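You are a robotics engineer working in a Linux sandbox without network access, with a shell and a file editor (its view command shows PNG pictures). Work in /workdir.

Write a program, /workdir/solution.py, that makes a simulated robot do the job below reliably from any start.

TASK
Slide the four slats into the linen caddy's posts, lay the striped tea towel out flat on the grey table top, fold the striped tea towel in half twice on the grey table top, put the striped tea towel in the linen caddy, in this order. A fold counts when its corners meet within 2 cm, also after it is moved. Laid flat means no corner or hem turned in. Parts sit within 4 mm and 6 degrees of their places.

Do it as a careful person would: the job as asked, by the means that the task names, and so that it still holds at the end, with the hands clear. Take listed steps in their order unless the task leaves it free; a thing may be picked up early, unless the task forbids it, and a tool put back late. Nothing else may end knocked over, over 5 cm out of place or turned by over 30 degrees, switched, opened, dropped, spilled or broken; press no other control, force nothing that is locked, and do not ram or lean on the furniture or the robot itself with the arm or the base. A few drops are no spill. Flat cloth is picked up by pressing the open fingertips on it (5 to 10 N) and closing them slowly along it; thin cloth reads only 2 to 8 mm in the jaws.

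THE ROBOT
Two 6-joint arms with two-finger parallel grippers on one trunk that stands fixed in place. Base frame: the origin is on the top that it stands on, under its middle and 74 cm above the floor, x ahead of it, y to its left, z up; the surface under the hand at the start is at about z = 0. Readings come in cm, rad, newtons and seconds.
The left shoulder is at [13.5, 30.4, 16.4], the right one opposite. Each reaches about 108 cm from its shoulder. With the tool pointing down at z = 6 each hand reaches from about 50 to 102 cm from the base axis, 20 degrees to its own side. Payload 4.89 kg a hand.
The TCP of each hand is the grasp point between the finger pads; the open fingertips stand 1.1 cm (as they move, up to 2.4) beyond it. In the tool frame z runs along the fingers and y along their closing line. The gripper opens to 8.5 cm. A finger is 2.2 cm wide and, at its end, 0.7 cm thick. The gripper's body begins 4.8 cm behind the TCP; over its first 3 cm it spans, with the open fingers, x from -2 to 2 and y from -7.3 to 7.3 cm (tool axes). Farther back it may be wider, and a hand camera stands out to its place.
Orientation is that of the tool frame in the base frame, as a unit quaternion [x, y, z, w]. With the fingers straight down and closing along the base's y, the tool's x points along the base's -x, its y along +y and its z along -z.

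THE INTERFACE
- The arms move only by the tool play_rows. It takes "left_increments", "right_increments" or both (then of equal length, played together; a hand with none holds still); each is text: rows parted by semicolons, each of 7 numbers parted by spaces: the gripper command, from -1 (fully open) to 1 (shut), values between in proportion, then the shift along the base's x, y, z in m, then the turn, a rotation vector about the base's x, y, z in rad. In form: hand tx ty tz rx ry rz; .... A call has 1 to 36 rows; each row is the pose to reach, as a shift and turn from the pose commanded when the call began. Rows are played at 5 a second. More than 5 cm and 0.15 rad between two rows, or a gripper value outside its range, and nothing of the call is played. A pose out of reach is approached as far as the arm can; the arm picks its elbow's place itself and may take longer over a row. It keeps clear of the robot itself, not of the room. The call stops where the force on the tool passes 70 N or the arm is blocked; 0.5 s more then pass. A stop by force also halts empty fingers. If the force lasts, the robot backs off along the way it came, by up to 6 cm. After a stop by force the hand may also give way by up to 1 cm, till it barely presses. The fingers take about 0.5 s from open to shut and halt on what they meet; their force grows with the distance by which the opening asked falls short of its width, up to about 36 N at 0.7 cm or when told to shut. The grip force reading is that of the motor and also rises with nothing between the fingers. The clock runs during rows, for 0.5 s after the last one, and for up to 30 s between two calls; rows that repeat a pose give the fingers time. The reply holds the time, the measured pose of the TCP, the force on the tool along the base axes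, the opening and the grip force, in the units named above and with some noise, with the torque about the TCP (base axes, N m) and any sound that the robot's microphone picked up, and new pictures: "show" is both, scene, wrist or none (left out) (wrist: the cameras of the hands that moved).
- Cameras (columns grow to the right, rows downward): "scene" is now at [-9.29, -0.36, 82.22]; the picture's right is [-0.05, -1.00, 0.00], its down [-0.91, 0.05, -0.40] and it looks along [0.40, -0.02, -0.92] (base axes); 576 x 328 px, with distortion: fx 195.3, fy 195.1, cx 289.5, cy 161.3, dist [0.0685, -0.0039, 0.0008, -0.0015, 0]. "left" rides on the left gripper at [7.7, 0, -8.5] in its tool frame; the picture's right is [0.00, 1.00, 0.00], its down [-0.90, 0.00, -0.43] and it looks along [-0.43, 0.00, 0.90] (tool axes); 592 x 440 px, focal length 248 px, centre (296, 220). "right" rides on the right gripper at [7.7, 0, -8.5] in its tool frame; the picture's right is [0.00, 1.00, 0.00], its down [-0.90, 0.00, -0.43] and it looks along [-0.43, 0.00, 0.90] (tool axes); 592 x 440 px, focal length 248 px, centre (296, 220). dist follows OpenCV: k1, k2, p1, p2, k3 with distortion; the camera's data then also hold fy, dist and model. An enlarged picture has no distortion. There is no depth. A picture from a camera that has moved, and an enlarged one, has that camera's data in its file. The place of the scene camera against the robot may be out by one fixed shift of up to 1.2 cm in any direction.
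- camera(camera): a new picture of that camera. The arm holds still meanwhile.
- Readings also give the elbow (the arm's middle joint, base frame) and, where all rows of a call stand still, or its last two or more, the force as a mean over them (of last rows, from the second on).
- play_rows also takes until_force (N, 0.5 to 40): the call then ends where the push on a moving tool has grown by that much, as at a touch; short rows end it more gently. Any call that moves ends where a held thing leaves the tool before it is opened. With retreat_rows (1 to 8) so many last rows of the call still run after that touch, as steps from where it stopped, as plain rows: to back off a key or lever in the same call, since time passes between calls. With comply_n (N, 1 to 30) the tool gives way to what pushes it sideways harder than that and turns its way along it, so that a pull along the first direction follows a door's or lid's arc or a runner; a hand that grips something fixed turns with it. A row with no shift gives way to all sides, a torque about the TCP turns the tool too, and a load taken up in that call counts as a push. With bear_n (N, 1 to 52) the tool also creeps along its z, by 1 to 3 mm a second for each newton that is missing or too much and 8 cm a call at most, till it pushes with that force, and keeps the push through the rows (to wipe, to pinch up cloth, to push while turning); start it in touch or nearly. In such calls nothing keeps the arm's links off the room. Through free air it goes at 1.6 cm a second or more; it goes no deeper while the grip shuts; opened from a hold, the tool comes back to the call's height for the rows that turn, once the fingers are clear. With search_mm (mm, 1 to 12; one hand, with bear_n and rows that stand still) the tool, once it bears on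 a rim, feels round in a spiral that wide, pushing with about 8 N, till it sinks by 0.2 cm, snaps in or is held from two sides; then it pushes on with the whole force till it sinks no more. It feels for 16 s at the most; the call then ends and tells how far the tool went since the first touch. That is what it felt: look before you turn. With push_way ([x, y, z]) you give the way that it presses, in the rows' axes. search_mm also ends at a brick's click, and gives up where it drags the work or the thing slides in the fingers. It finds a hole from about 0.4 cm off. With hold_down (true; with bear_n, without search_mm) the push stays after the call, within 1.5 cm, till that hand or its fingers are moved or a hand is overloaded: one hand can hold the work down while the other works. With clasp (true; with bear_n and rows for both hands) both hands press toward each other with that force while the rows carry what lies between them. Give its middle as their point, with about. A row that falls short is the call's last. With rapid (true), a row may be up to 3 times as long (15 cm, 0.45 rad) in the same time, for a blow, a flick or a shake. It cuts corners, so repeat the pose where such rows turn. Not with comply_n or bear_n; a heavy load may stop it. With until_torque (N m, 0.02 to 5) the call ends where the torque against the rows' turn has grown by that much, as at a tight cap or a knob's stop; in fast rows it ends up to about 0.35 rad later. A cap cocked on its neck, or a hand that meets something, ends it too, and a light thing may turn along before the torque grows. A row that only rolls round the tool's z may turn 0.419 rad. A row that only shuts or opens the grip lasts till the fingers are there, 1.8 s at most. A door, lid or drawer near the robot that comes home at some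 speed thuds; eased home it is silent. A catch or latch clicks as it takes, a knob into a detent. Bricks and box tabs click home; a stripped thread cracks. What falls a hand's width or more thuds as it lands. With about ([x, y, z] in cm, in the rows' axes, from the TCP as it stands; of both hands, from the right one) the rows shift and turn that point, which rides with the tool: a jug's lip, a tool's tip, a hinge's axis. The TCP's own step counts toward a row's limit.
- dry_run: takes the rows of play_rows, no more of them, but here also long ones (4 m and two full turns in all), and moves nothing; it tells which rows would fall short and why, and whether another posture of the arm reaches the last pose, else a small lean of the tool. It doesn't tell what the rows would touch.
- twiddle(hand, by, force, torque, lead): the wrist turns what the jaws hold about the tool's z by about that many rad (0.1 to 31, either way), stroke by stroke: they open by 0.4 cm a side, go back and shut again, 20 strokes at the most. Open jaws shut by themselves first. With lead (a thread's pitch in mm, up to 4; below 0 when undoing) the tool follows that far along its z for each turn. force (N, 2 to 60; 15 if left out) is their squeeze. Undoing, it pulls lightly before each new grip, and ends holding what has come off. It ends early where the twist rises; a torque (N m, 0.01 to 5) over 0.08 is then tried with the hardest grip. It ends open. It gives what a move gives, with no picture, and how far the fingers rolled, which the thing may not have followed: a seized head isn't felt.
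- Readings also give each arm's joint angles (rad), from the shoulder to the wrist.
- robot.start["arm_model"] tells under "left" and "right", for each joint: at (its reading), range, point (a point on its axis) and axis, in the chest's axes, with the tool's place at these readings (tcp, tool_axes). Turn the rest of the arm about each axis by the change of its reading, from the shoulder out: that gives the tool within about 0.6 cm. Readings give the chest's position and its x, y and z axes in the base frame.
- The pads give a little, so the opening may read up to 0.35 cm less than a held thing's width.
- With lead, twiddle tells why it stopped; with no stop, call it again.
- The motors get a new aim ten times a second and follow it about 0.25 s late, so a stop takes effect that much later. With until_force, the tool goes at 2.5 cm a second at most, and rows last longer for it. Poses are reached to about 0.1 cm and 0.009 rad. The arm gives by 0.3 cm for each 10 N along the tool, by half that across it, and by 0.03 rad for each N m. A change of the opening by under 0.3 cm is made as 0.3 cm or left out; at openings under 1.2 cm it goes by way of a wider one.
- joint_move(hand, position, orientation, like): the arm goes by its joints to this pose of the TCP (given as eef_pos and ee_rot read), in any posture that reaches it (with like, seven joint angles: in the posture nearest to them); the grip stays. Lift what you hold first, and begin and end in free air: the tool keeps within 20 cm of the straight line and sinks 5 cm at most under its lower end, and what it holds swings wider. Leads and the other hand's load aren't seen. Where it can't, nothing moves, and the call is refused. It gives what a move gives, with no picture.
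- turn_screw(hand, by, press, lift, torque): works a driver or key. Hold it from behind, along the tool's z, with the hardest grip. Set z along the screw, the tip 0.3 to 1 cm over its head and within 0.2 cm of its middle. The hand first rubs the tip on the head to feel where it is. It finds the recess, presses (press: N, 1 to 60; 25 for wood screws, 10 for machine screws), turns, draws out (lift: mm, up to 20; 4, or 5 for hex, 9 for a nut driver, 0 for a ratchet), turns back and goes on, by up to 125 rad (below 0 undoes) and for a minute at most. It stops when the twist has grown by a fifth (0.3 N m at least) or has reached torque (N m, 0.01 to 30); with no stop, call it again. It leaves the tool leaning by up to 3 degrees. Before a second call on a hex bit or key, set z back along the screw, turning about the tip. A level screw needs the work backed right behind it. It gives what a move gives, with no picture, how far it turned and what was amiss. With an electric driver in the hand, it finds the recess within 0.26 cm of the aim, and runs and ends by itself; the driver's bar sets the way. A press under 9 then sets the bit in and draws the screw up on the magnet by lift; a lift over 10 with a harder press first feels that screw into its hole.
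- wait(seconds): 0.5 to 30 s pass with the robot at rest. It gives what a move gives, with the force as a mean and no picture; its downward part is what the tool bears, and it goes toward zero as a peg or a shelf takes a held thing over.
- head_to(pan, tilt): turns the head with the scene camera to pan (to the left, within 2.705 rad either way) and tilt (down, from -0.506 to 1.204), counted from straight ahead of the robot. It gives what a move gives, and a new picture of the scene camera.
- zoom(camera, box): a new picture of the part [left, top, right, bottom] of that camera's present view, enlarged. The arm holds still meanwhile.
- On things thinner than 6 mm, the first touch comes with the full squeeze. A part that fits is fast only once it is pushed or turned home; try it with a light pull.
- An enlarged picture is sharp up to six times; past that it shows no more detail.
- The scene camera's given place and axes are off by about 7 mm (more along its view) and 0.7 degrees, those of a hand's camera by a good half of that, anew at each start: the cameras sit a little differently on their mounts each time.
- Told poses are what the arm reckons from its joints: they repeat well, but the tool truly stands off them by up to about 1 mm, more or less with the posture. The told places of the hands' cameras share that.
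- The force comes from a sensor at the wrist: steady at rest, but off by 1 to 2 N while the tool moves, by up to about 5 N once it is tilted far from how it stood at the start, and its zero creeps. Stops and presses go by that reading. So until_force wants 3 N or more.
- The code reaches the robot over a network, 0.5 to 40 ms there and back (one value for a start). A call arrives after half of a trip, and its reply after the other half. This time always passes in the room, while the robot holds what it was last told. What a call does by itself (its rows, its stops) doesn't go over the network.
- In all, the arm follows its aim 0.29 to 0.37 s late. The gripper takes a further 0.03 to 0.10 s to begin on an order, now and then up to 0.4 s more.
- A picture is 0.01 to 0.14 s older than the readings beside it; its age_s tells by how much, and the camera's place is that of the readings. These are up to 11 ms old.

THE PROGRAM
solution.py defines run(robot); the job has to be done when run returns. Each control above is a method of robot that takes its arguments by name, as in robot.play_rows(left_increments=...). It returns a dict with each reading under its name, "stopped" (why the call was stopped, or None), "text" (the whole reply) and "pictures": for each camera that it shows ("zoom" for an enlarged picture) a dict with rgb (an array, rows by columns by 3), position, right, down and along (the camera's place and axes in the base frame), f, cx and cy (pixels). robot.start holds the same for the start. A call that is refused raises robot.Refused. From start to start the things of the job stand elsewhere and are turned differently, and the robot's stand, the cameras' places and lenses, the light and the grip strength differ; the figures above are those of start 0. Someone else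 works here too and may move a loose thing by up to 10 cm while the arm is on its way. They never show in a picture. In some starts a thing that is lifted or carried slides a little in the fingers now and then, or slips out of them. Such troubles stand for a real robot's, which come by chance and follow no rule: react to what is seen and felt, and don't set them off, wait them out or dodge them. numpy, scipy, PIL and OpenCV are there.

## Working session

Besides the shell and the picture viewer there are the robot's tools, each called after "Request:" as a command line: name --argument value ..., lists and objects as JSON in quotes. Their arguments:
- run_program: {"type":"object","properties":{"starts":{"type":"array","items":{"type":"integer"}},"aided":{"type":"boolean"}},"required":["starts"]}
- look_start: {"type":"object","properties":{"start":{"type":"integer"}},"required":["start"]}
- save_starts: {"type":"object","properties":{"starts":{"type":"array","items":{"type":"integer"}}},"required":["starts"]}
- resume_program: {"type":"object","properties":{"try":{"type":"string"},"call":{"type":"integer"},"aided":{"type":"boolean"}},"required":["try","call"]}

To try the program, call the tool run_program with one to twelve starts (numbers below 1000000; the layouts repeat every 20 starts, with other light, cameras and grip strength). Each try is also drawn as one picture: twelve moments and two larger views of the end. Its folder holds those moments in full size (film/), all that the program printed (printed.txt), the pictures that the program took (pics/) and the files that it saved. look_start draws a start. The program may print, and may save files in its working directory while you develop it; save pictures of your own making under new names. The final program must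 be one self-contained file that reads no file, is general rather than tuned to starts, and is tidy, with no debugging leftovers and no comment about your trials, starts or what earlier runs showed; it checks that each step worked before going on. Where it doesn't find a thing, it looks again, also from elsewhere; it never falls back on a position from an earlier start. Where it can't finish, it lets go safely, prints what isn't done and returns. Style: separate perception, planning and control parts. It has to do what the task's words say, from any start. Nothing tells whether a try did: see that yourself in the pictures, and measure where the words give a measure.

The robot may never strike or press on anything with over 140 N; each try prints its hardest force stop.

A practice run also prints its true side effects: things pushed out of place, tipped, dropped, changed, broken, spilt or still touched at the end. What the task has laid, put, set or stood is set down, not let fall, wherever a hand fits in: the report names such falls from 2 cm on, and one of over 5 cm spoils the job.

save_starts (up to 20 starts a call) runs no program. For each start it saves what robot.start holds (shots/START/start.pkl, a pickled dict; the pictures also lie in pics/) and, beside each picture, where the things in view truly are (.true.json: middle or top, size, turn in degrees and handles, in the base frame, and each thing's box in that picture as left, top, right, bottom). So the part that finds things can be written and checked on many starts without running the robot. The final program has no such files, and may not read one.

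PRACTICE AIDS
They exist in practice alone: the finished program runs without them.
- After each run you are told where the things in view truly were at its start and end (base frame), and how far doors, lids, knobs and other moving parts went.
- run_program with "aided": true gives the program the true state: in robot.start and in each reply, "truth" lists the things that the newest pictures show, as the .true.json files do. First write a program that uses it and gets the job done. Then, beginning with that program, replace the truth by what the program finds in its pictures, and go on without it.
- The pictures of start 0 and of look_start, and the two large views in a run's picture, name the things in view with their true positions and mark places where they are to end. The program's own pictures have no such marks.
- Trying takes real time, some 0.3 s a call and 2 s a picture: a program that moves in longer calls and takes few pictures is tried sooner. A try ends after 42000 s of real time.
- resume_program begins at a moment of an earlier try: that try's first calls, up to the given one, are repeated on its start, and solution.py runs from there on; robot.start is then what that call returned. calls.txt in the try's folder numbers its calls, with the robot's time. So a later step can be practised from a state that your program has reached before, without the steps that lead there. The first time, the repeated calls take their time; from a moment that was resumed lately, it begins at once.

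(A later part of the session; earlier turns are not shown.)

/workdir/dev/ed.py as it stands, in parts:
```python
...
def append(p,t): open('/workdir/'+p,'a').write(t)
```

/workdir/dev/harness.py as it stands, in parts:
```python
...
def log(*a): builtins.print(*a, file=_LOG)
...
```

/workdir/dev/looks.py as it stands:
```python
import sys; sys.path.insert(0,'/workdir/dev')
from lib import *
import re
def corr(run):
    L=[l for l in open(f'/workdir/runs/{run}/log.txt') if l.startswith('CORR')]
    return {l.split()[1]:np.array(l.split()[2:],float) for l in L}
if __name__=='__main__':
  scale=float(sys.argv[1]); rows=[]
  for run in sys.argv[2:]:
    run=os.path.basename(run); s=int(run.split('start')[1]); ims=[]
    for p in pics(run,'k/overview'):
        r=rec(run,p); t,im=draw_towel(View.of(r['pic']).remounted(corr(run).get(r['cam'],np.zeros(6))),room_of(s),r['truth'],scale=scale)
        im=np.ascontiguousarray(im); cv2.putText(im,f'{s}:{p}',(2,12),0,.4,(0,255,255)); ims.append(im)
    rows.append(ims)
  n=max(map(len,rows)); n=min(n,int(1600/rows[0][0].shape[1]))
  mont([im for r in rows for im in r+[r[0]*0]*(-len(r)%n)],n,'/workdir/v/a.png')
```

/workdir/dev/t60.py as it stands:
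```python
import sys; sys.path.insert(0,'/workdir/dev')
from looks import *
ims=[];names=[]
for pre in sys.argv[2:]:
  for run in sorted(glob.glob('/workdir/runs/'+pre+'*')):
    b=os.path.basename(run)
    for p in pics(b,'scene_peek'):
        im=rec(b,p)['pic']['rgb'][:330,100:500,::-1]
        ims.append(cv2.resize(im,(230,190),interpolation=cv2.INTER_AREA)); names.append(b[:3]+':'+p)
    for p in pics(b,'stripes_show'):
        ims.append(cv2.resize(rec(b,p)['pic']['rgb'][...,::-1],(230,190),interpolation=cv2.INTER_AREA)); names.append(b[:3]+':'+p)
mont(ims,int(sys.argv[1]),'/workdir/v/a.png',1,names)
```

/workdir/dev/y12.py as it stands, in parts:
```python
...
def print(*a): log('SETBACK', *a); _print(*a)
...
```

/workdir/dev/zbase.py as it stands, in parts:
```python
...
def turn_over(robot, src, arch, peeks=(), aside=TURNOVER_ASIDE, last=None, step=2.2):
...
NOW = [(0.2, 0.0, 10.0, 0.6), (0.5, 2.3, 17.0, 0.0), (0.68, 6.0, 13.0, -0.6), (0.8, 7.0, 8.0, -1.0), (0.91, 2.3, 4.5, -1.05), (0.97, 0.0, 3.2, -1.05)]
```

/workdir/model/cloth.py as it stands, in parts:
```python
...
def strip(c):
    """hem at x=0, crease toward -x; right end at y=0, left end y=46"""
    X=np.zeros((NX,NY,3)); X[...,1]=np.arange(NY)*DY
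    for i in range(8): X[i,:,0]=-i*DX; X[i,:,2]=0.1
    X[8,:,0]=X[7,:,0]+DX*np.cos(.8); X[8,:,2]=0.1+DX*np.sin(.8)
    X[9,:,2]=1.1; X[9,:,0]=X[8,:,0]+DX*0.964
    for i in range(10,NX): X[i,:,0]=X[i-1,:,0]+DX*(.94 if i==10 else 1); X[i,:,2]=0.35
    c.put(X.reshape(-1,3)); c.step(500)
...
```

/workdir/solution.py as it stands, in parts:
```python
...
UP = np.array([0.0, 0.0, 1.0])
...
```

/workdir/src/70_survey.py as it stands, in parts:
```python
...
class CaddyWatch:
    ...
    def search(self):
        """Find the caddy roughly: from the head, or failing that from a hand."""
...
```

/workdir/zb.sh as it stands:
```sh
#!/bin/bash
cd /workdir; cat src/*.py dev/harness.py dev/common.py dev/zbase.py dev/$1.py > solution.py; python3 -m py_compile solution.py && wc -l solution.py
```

View /workdir/v/a.png

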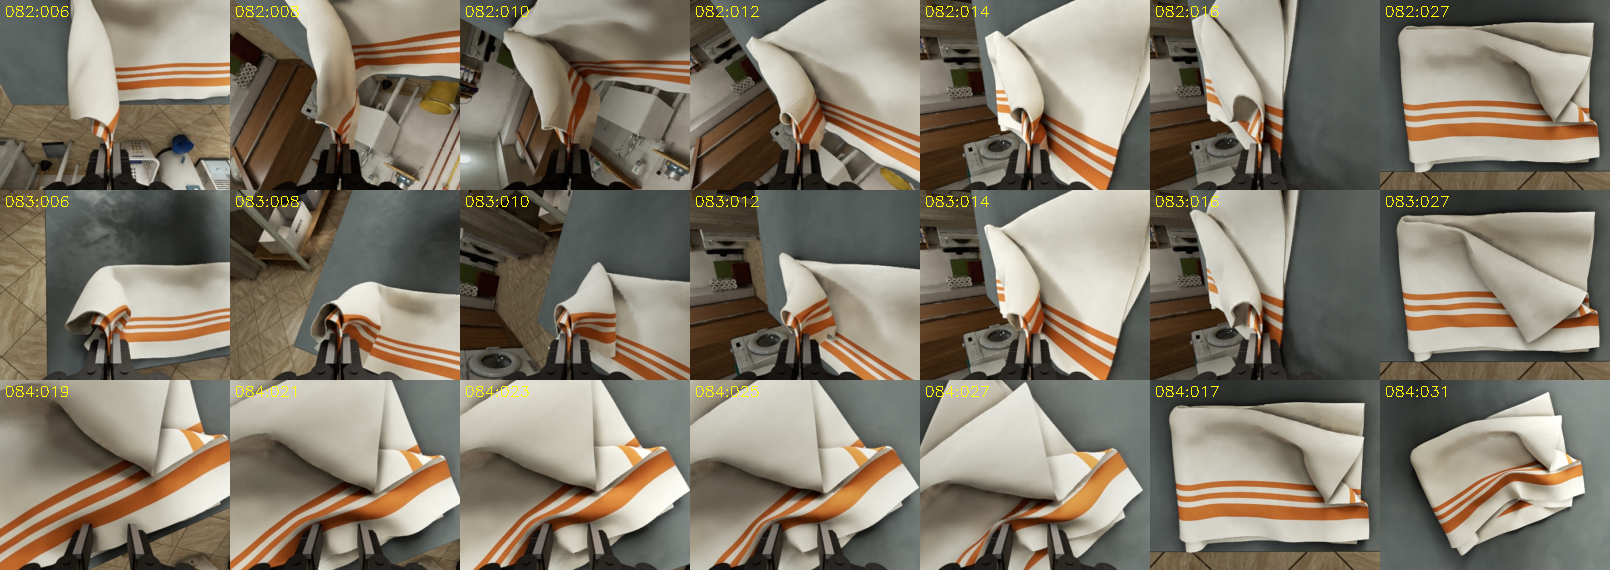

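```bash
cd /workdir && cat >> dev/zbase.py <<'EOF'
def page(s, alpha, theta, phi=None, u=13.0, d=2.0, whole=42.0):
    """arch entry of a paper-like turn; theta in degrees"""
    e = np.array([np.cos(alpha), np.sin(alpha), 0]); n = np.array([-np.sin(alpha), np.cos(alpha), 0]); P = np.array([0, s, 0.]); G = np.array([u, d, 0]) - P
    th = np.radians(theta); p = P + (G @ e) * e + (G @ n) * np.cos(th) * n - (G @ n) * np.sin(th) * UP
    R = Rotation.from_rotvec(-np.radians(theta if phi is None else phi) * e) * Rotation.from_euler('X', np.pi / 2)
    yaw, bank, tilt = R.as_euler('ZYX')
    return tuple(round(float(x), 2) for x in ((p[1] - d) / whole, u - p[0], p[2], tilt, yaw, bank))
EOF
cat > dev/z1.py <<'EOF'
V = {85: [page(0, .75, 45), page(0, .75, 90), page(2, .75, 120, 110), page(10, .5, 125, 120), page(17, .3, 145, 140), page(21, .1, 165, 150), NOW[-1]],
     86: [page(2, .45, 45), page(4, .45, 90), page(10, .45, 105), page(15, .35, 125), page(18, .25, 150, 145), page(21, .1, 165, 150), NOW[-1]]}
def go(robot):
    arms, cams, watch, f, pack, corners = turn_over(robot, '075', V[N], peeks=range(1, 6))
EOF
./zb.sh z1; cd /tmp/099_start1; python3 -c "
import runpy; g=runpy.run_path('/workdir/solution.py'); [print(k,*v,sep='\n ') for k,v in g['V'].items()]"
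```

```text
2210 solution.py
85
 (0.04, 1.48, 5.23, 0.94, 0.17, -0.5)
 (0.13, 5.04, 7.4, 0.0, 0.75, -0.75)
 (0.23, 9.06, 7.67, -0.46, 1.06, -0.7)
 (0.44, 10.0, 10.86, -0.58, 0.77, -0.43)
 (0.75, 9.77, 10.42, -0.9, 0.53, -0.19)
 (0.94, 3.97, 5.23, -1.05, 0.19, -0.05)
 (0.97, 0.0, 3.2, -1.05)
86
 (0.04, 0.72, 4.0, 0.84, 0.12, -0.31)
 (0.16, 3.24, 7.46, 0.0, 0.45, -0.45)
 (0.35, 7.04, 12.42, -0.29, 0.57, -0.43)
 (0.59, 8.99, 13.65, -0.64, 0.56, -0.28)
 (0.81, 8.64, 9.36, -0.97, 0.46, -0.14)
 (0.94, 3.97, 5.23, -1.05, 0.19, -0.05)
 (0.97, 0.0, 3.2, -1.05)
```

Request:
resume_program --try "075_start195" --call 269 --aided true

```text
start 195: the program ran to its end; ended at 530 s after 27 calls; force stops 0; side effects: none; picture: runs/085_start195/film.png
truly, at the start (base frame, cm): linen caddy middle [45.5, 7.5, 3.2], turned 90.0 degrees; long green slat middle [43.8, 22.6, 3.3], turned -179.0 degrees; short green slat middle [43.7, 26.0, 3.3], turned -179.0 degrees; short green slat middle [43.6, 29.4, 3.3], turned -179.0 degrees; long green slat middle [43.6, 32.8, 3.3], turned -179.0 degrees; striped tea towel middle [44.3, -27.4, 2.1], its own corners [[32.4, -29.8, 0.1], [35.9, -20.3, 0.1], [41.0, -20.1, 0.1], [53.1, -34.0, 0.1]], 21% lying open; grey table top top [27.0, -11.0, 0.0], turned 90.0 degrees; linen caddy top [45.5, 7.5, 0.8], turned 90.0 degrees; slat rack middle [43.7, 27.7, 1.1], turned 91.0 degrees
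truly, at the end (base frame, cm): linen caddy middle [45.3, 7.4, 3.2], turned 90.0 degrees; long green slat middle [45.4, 18.3, 3.3], turned 180.0 degrees; short green slat middle [31.4, 7.5, 3.3], turned -90.0 degrees; short green slat middle [59.2, 7.5, 3.3], turned -90.0 degrees; long green slat middle [45.4, -3.5, 3.3], turned 180.0 degrees; striped tea towel middle [57.4, -38.2, 0.6], its own corners [[64.6, -26.3, 1.1], [65.2, -27.3, 0.4], [64.8, -27.8, 0.2], [64.7, -28.3, 0.1]], 26% lying open; grey table top top [27.0, -11.0, 0.0], turned 90.0 degrees; linen caddy top [45.3, 7.4, 0.8], turned 90.0 degrees; slat rack middle [43.7, 27.6, 1.1], turned 91.0 degrees
RESULT stripes True spread 2.2 [[-0.1, 0.3, 1.1], [0.5, -0.7, 0.4], [0.1, -1.2, 0.2], [0.0, -1.7, 0.1]] [15.73 23.33 16.5  22.09]
```

Request:
resume_program --try "075_start195" --call 269 --aided true

```text
start 195: the program ran to its end; ended at 528 s after 27 calls; force stops 0; side effects: none; picture: runs/086_start195/film.png
truly, at the start (base frame, cm): linen caddy middle [45.5, 7.5, 3.2], turned 90.0 degrees; long green slat middle [43.8, 22.6, 3.3], turned -179.0 degrees; short green slat middle [43.7, 26.0, 3.3], turned -179.0 degrees; short green slat middle [43.6, 29.4, 3.3], turned -179.0 degrees; long green slat middle [43.6, 32.8, 3.3], turned -179.0 degrees; striped tea towel middle [44.3, -27.4, 2.1], its own corners [[32.4, -29.8, 0.1], [35.9, -20.3, 0.1], [41.0, -20.1, 0.1], [53.1, -34.0, 0.1]], 21% lying open; grey table top top [27.0, -11.0, 0.0], turned 90.0 degrees; linen caddy top [45.5, 7.5, 0.8], turned 90.0 degrees; slat rack middle [43.7, 27.7, 1.1], turned 91.0 degrees
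truly, at the end (base frame, cm): linen caddy middle [45.3, 7.4, 3.2], turned 90.0 degrees; long green slat middle [45.4, 18.3, 3.3], turned 180.0 degrees; short green slat middle [31.4, 7.5, 3.3], turned -90.0 degrees; short green slat middle [59.2, 7.5, 3.3], turned -90.0 degrees; long green slat middle [45.4, -3.5, 3.3], turned 180.0 degrees; striped tea towel middle [57.5, -38.2, 0.6], its own corners [[64.7, -26.3, 1.1], [65.5, -27.5, 0.5], [64.8, -27.9, 0.2], [64.7, -28.3, 0.1]], 26% lying open; grey table top top [27.0, -11.0, 0.0], turned 90.0 degrees; linen caddy top [45.3, 7.4, 0.8], turned 90.0 degrees; slat rack middle [43.7, 27.6, 1.1], turned 91.0 degrees
RESULT stripes True spread 2.2 [[0.0, 0.3, 1.1], [0.8, -0.9, 0.5], [0.1, -1.3, 0.2], [0.0, -1.7, 0.1]] [15.94 23.41 16.   22.77]
```

```bash
cd /workdir/dev && python3 t60.py 7 085 086
```

```text
(no output)
```

View /workdir/v/a.png

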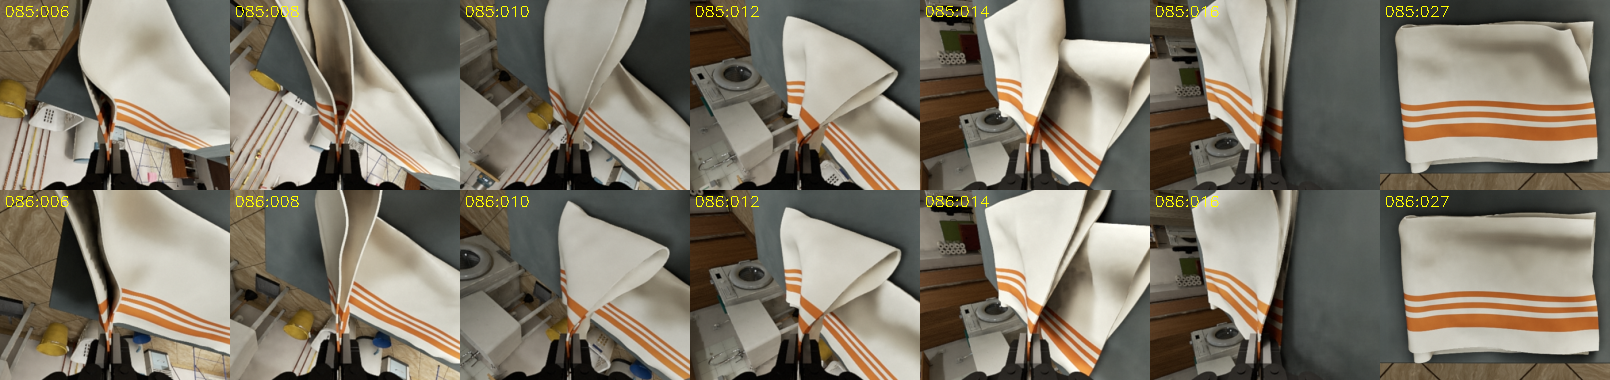

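```bash
cd /workdir/dev && cat > t62.py <<'EOF'
import sys,glob,re,ast,numpy as np
rows=[]
for pre in sys.argv[1:]:
  for run in sorted(glob.glob('/workdir/runs/'+pre+'*')):
    c=None; hist={}; pend=None; prevnear={}; n=0; out=[]
    for l in open(run+'/log.txt'):
        m=re.search(r'^#(\d+) PIC .*?(\(\[\[.*\))$',l.strip())
        if m: c=np.array(ast.literal_eval(m.group(2))[0]); n=int(m.group(1))
        m=re.match(r'#\d+ t=\S+ \S*take_hem/pinch/close/gather/shift\S* (.*)',l)
        if m:
            P=[np.array(ast.literal_eval(x)) for x in re.findall(r'\| [lr] (\[[^\]]*\])',l)]; ops=re.findall(r'op([\d.]+)',l)
            ids=[int(np.argmin(np.linalg.norm(c[:,:2]-p[:2],axis=1))) for p in P]
            pend=(n,area,ids,[c[i].copy() for i in ids],P,ops)
        if 'take_up' in l or 'fold_lengthwise' in l: pend=None
        if l.startswith('TOWEL'):
            area=float(re.search(r'area ([\d.]+)',l).group(1))
            if pend and area>0.85:
                n0,a0,ids,c0,P,ops=pend
                for k,i in enumerate(ids):
                    rows.append((run[-12:],n0,n,'LR'[k],i,a0,c0[k][2],c[i,2],float(ops[k]),hist.get(i,[])[:],(c0[k]-P[k])[:2])); hist.setdefault(i,[]).append(float(c[i,2]))
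            pend=None
import pickle; pickle.dump(rows,open('set_hem.pkl','wb'))
for r in sorted(rows,key=lambda r:(len(r[9])>0,r[6])): print(r[0][:3]+r[0][-3:],r[1],r[3],'a%.2f'%r[5],'z %.1f -> %.1f'%r[6:8],'op',r[8],r[9],r[10].round(1))
EOF
python3 t62.py 075 | column -c 200 | cut -c1-200
```

```text
bash: column: command not found
```

```bash
cd /workdir/dev && python3 t62.py 075 | paste - - | cut -c1-170
```

```text
075190 184 R a0.58 z 0.1 -> 1.2 op 0.27 [] [ 2.7 -1.3]	075191 260 L a0.56 z 0.1 -> 0.3 op 0.36 [] [0.3 0.9]
075191 260 R a0.56 z 0.1 -> 1.5 op 0.29 [] [ 2.5 -1.6]	075191 284 L a0.87 z 0.1 -> 1.2 op 0.23 [] [0.9 2.8]
075191 284 R a0.87 z 0.1 -> 1.2 op 0.29 [] [ 2.2 -1.6]	075192 177 R a0.59 z 0.1 -> 1.3 op 0.25 [] [ 2.5 -1.6]
075192 201 L a1.02 z 0.1 -> 0.8 op 0.25 [] [1.  2.5]	075192 201 R a1.02 z 0.1 -> 1.4 op 0.25 [] [ 2.1 -1.9]
075193 174 R a0.87 z 0.1 -> 1.1 op 0.29 [] [ 0.2 -3. ]	075194 171 R a0.89 z 0.1 -> 1.2 op 0.23 [] [ 0.6 -2.8]
075195 178 R a0.59 z 0.1 -> 1.2 op 0.24 [] [ 2.5 -1.3]	075195 209 L a1.03 z 0.1 -> 1.2 op 0.24 [] [1.4 2.6]
075195 209 R a1.03 z 0.1 -> 2.0 op 0.24 [] [ 1.8 -2.1]	075196 173 R a0.88 z 0.1 -> 1.2 op 0.24 [] [ 0.5 -3. ]
075196 204 R a1.03 z 0.1 -> 1.2 op 0.24 [] [ 1.9 -2.5]	075197 169 R a1.00 z 0.1 -> 1.2 op 0.23 [] [ 1.4 -2.6]
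075198 288 R a0.59 z 0.1 -> 1.7 op 0.25 [] [ 2.6 -0.9]	075198 311 L a1.00 z 0.1 -> 1.3 op 0.28 [] [1.2 2.8]
075198 311 R a1.00 z 0.1 -> 1.4 op 0.25 [] [ 1.8 -2. ]	075199 177 R a0.89 z 0.1 -> 1.1 op 0.24 [] [ 0.8 -2.9]
075200 170 R a0.58 z 0.1 -> 1.8 op 0.26 [] [ 2.6 -1.3]	075200 192 L a0.89 z 0.1 -> 1.5 op 0.26 [] [0.8 2.6]
075200 192 R a0.89 z 0.1 -> 0.3 op 0.29 [] [ 2.  -2.1]	075201 194 R a0.57 z 0.1 -> 1.4 op 0.27 [] [ 2.7 -1.1]
075201 220 L a0.87 z 0.1 -> 1.1 op 0.23 [] [1.1 2.6]	075201 220 R a0.87 z 0.1 -> 1.7 op 1.09 [] [ 1.8 -2.2]
075192 177 L a0.59 z 0.2 -> 2.4 op 0.25 [] [0.5 1.6]	075197 169 L a1.00 z 0.3 -> 1.4 op 0.23 [] [1.8 2.1]
075201 194 L a0.57 z 0.3 -> 0.9 op 0.31 [] [ 2.4 -0.4]	075190 184 L a0.58 z 0.4 -> 1.4 op 0.24 [] [-0.5  1.6]
075193 174 L a0.87 z 0.4 -> 1.3 op 0.26 [] [2.4 1.5]	075199 177 L a0.89 z 0.4 -> 1.2 op 0.28 [] [2.1 1.9]
075200 170 L a0.58 z 0.5 -> 0.9 op 0.29 [] [2.9 0.4]	075190 361 R a1.00 z 0.7 -> 0.1 op 0.24 [] [ 1.4 -2.2]
075194 171 L a0.89 z 0.7 -> 1.3 op 0.23 [] [2.1 1.5]	075198 288 L a0.59 z 0.8 -> 2.6 op 0.37 [] [1.  1.7]
075196 204 L a1.03 z 0.9 -> 0.1 op 0.16 [] [1.3 1.9]	075196 173 L a0.88 z 1.2 -> 0.1 op 0.32 [] [1.4 1.4]
075195 178 L a0.59 z 1.3 -> 1.2 op 0.24 [] [-2.   1.4]	075190 361 L a1.00 z 1.6 -> 0.1 op 0.27 [] [1.  1.8]
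075200 214 R a0.90 z -0.5 -> 1.1 op 0.19 [1.8] [ 0.5 -4.7]	075190 342 L a0.66 z 0.1 -> 0.1 op 0.24 [1.2] [-1.6  2.4]
075190 342 R a0.66 z 0.1 -> 0.5 op 0.24 [1.4] [-1.5 -0.7]	075190 480 L a1.01 z 0.1 -> 1.4 op 0.27 [0.1] [1.  2.5]
075190 480 R a1.01 z 0.1 -> 1.6 op 0.24 [0.1] [ 1.7 -2.6]	075191 496 L a1.00 z 0.1 -> 1.3 op 0.21 [1.2] [1.8 1.5]
075191 519 L a1.02 z 0.1 -> 1.0 op 0.23 [1.5, 0.1] [1.3 2.6]	075192 226 L a1.04 z 0.1 -> 1.3 op 0.25 [2.4] [1.9 2.2]
075192 226 R a1.04 z 0.1 -> 1.1 op 0.25 [1.3] [ 1.3 -1.8]	075192 314 R a1.02 z 0.1 -> 0.9 op 0.25 [0.8] [ 0.7 -2.8]
075192 338 L a1.03 z 0.1 -> 1.1 op 0.25 [1.3, 1.1, 0.1] [1.5 2.5]	075192 367 R a1.03 z 0.1 -> 1.3 op 0.19 [0.8, 0.9] [ 1.1 -2.7]
075192 399 L a1.02 z 0.1 -> 1.3 op 0.25 [1.3, 1.1, 0.1, 1.1] [1.5 2.3]	075192 420 R a0.92 z 0.1 -> 1.7 op 0.25 [0.8, 0.9, 1.3] [ 1.  -2.8]
075192 442 L a0.91 z 0.1 -> 0.8 op 0.25 [1.3, 1.1, 0.1, 1.1, 1.3] [1.5 2.3]	075192 464 R a1.04 z 0.1 -> 1.3 op 0.25 [0.8, 0.9, 1.3, 1.7] [ 1.2 -2.1]
075195 489 R a1.03 z 0.1 -> 1.2 op 0.24 [1.2, 0.1] [ 1.5 -2.3]	075196 235 R a1.03 z 0.1 -> 1.2 op 0.24 [1.2] [ 1.5 -2.6]
075196 268 L a1.03 z 0.1 -> 1.0 op 0.24 [0.1] [1.4 2.2]	075196 268 R a1.03 z 0.1 -> 1.3 op 0.24 [1.2] [ 1.8 -2.4]
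075196 498 R a0.59 z 0.1 -> 0.6 op 1.2 [0.1, 1.0] [-1.5 -1.1]	075198 449 L a1.02 z 0.1 -> 1.4 op 0.25 [1.3, 0.1] [1.2 2.6]
075198 449 R a1.02 z 0.1 -> 1.3 op 0.25 [1.4] [ 1.6 -2. ]	075200 214 L a0.90 z 0.1 -> 3.2 op 0.0 [0.9] [1.5 1.2]
075200 360 L a1.03 z 0.1 -> 1.1 op 0.26 [1.8, 1.1, 0.1] [1.  2.8]	075200 360 R a1.03 z 0.1 -> 0.2 op 0.29 [0.9, 3.2, 1.6] [ 0.6 -2.1]
075201 243 R a1.03 z 0.1 -> 0.9 op 0.27 [1.4] [ 1.5 -2.5]	075201 396 R a1.02 z 0.1 -> 0.3 op 0.2 [1.1, 3.0] [ 1.4 -2.5]
075201 452 L a0.67 z 0.1 -> 1.1 op 0.23 [1.1, 3.0, 0.3] [0.2 2.9]	075201 452 R a0.67 z 0.1 -> 1.5 op 1.13 [1.7, 1.3, 0.1] [ 2.3 -2. ]
075192 420 L a0.92 z 0.3 -> 0.4 op 0.28 [1.4, 0.1, 0.7] [1.9 1.7]	075198 428 L a0.52 z 0.3 -> 0.1 op 0.28 [1.3] [ 0.3 -1.4]
075192 367 L a1.03 z 0.5 -> 0.7 op 0.25 [1.4, 0.1] [1.6 1.8]	075201 243 L a1.03 z 0.5 -> 0.3 op 0.35 [0.9] [1.1 1.4]
075191 469 L a0.54 z 0.6 -> 0.1 op 0.16 [1.5] [2.3 1.1]	075201 374 R a0.90 z 0.6 -> 0.8 op 0.2 [0.9, 0.3] [ 1.4 -2.2]
075192 442 R a0.91 z 0.7 -> 0.1 op 0.15 [2.4, 1.3, 0.6, 0.4, 0.8] [ 1.8 -1.9]	075195 458 R a1.03 z 0.7 -> 0.2 op 0.36 [1.2] [ 1.4 -2. ]
075190 384 R a1.02 z 0.8 -> 1.0 op 0.32 [1.4, 0.5] [ 1.4 -2. ]	075190 457 R a0.60 z 0.8 -> 2.0 op 0.32 [1.2, 0.1, 0.1] [ 0.1 -1.7]
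075198 428 R a0.52 z 0.8 -> 1.1 op 0.28 [1.7] [-1.4 -2. ]	075190 457 L a0.60 z 0.9 -> 0.1 op 0.19 [1.4, 0.5, 1.0] [2.1 1.3]
075191 496 R a1.00 z 0.9 -> 0.1 op 0.16 [1.2] [ 0.7 -2.1]	075195 426 L a0.80 z 0.9 -> 0.3 op 0.36 [2.0] [0.9 2.4]
075200 311 L a0.58 z 0.9 -> 0.1 op 0.16 [1.8, 1.1] [2.1 1.4]	075200 335 R a1.01 z 0.9 -> 0.1 op 0.16 [1.5] [ 0.9 -2.3]
075201 350 R a0.57 z 0.9 -> 3.0 op 0.23 [1.1] [ 2.4 -1. ]	075191 519 R a1.02 z 1.0 -> 0.6 op 0.16 [0.3, 0.1] [ 1.1 -2.2]
075192 399 R a1.02 z 1.0 -> 0.8 op 0.19 [2.4, 1.3, 0.6, 0.4] [ 1.2 -2.2]	075195 489 L a1.03 z 1.0 -> 1.3 op 0.24 [2.0, 0.3] [0.8 2.3]
075196 498 L a0.59 z 1.0 -> 0.1 op 0.2 [1.2, 1.3] [2.2 0.6]	075201 374 L a0.90 z 1.0 -> 0.1 op 0.2 [1.4, 0.9] [0.7 2.3]
075201 396 L a1.02 z 1.0 -> 0.1 op 0.2 [1.7, 1.3] [-0.1  1.1]	075195 426 R a0.80 z 1.2 -> 0.1 op 0.16 [1.2] [ 1.1 -1.8]
075195 458 L a1.03 z 1.2 -> 0.1 op 0.2 [1.2] [0.8 2.2]	075196 235 L a1.03 z 1.2 -> 0.2 op 0.24 [0.1] [1.4 1.4]
075201 350 L a0.57 z 1.2 -> 1.3 op 1.05 [1.7] [-0.2  0.8]	075192 338 R a1.03 z 1.3 -> 0.4 op 0.19 [2.4, 1.3, 0.6] [ 1.3 -1.8]
075192 464 L a1.04 z 1.3 -> 0.3 op 0.15 [1.4, 0.1, 0.7, 0.4] [1.  1.6]	075192 314 L a1.02 z 1.4 -> 0.1 op 0.15 [1.4] [1.8 1.2]
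075192 284 L a0.60 z 1.5 -> 0.1 op 0.15 [1.3, 1.1] [2.2 1.1]	075200 335 L a1.01 z 1.5 -> 0.1 op 0.26 [0.3] [1.3 2. ]
075190 384 L a1.02 z 1.8 -> 0.1 op 0.16 [1.2, 0.1] [0.3 1.8]	075192 284 R a0.60 z 2.3 -> 0.6 op 0.19 [2.4, 1.3] [ 0.2 -0.9]
075191 469 R a0.54 z 3.1 -> 0.1 op 0.75 [0.3] [-0.9 -0. ]	075200 311 R a0.58 z 3.1 -> 1.6 op 0.7 [0.9, 3.2] [-0.8 -0.2]
```

```bash
cd /workdir && cp -r src old/src_v12 && cat src/00_head.py | sed -n 1,55p && grep -n "OUT_OF_THE_WAY =\|FAR_ASIDE =" -A2 src/*.py && cat dev/ed.py && grep -h RIMH runs/075*/log.txt | sort | awk '{printf "%s/%s ", $2,$3}'
```

```text
"""Build the linen caddy, then spread, fold and stow the tea towel.

Lengths are in cm and angles in rad, in the robot's base frame, unless a name says otherwise.
The file has five parts: geometry, perception, planning, control and the job itself.
"""
import itertools
from collections import Counter
from contextlib import suppress
from dataclasses import astuple, dataclass, replace

import cv2
import numpy as np
from scipy import ndimage
from scipy.optimize import least_squares
from scipy.spatial.transform import Rotation

LEFT, RIGHT = "left", "right"
HANDS = (LEFT, RIGHT)
OTHER = {LEFT: RIGHT, RIGHT: LEFT}
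UP = np.array([0.0, 0.0, 1.0])

# The arms.
SIDE = {LEFT: 1.0, RIGHT: -1.0}
ARM_BASE = {LEFT: np.array([6.0, 42.0]), RIGHT: np.array([6.0, -42.0])}
ARM_LENGTH = 80.0
WRIST_OFFSET = 13.5
WRIST_RANGE = 2.9
LEAST_REACH = 28.0

# The gripper and its camera, in the tool frame.
FINGERS_DOWN = Rotation.from_quat([0.0, 1.0, 0.0, 0.0])
FULL_OPENING = 8.5
TOOL_LENGTH = 21.0
FINGERTIP = 2.45
FINGER_HALF_WIDTH = 1.1
CAMERA_PLACE = np.array([7.7, 0.0, -8.5])
CAMERA_AXES = np.array([[0.0, 1.0, 0.0], [-0.9028, 0.0, -0.43], [-0.43, 0.0, 0.9028]])
CLEAR_SIGHT = np.array([-0.15, 0.0, 0.9887])

# The caddy (x along its long side) and its slats.
CADDY_HALF = np.array([14.75, 11.75])
CADDY_FLOOR = 0.8
POST_TOP = 6.4
POST_PLACE = np.array([13.97, 10.97])
POST_HALF = 0.78
SLOT_HALF = 0.37
SLOT_DEPTH = 1.0
LONG_SLAT, SHORT_SLAT = 25.9, 19.9
SLAT_HEIGHT = 5.0
SLAT_THICKNESS = 0.6
SLAT_TOP = CADDY_FLOOR + SLAT_HEIGHT
EDGE_RADIUS = 0.03

# The towel; its stripes run along the long hems.
TOWEL_LONG, TOWEL_SHORT = 46.0, 30.8
src/70_survey.py:8:OUT_OF_THE_WAY = {LEFT: hand_pose([48.0, 54.0, 30.0], 0.0), RIGHT: hand_pose([48.0, -42.0, 30.0], 0.0)}
src/70_survey.py:9:FAR_ASIDE = OUT_OF_THE_WAY | {RIGHT: hand_pose([48.0, -66.0, 30.0], 0.0)}
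src/70_survey.py-10-WORK_AREA = block((45.0, -3.0), (30.0, 62.0), POST_TOP)
src/70_survey.py-11-
def sub(p,a,b,n=1):
    p='/workdir/'+p; s=open(p).read(); assert a in s,(p,a); open(p,'w').write(s.replace(a,b) if n==0 else s.replace(a,b,n))
def between(p,a,b,new):
    p='/workdir/'+p; s=open(p).read(); i=s.index(a); j=s.index(b,i) if b else len(s); open(p,'w').write(s[:i]+new+s[j:])
def append(p,t): open('/workdir/'+p,'a').write(t)
0.1/-0.27 0.1/0.0 0.1/0.0 0.1/0.14 0.1/0.67 0.2/0.67 0.3/0.6 0.3/0.72 0.4/-0.21 0.6/0.2 0.7/0.07 1.0/0.75 1.0/0.86 1.1/0.83 1.1/0.88 1.1/0.88 1.1/0.96 1.2/0.66 1.2/0.89 1.2/0.89 1.2/0.91 1.2/0.94 1.2/0.95 1.2/1.04 1.2/1.06 1.3/1.0 1.3/1.04 1.3/1.05 1.3/1.06 1.3/1.12 1.4/0.95 1.4/1.02 1.4/1.03 1.4/1.1 1.4/1.21 1.5/0.77 1.6/0.81 2.0/0.92 
```

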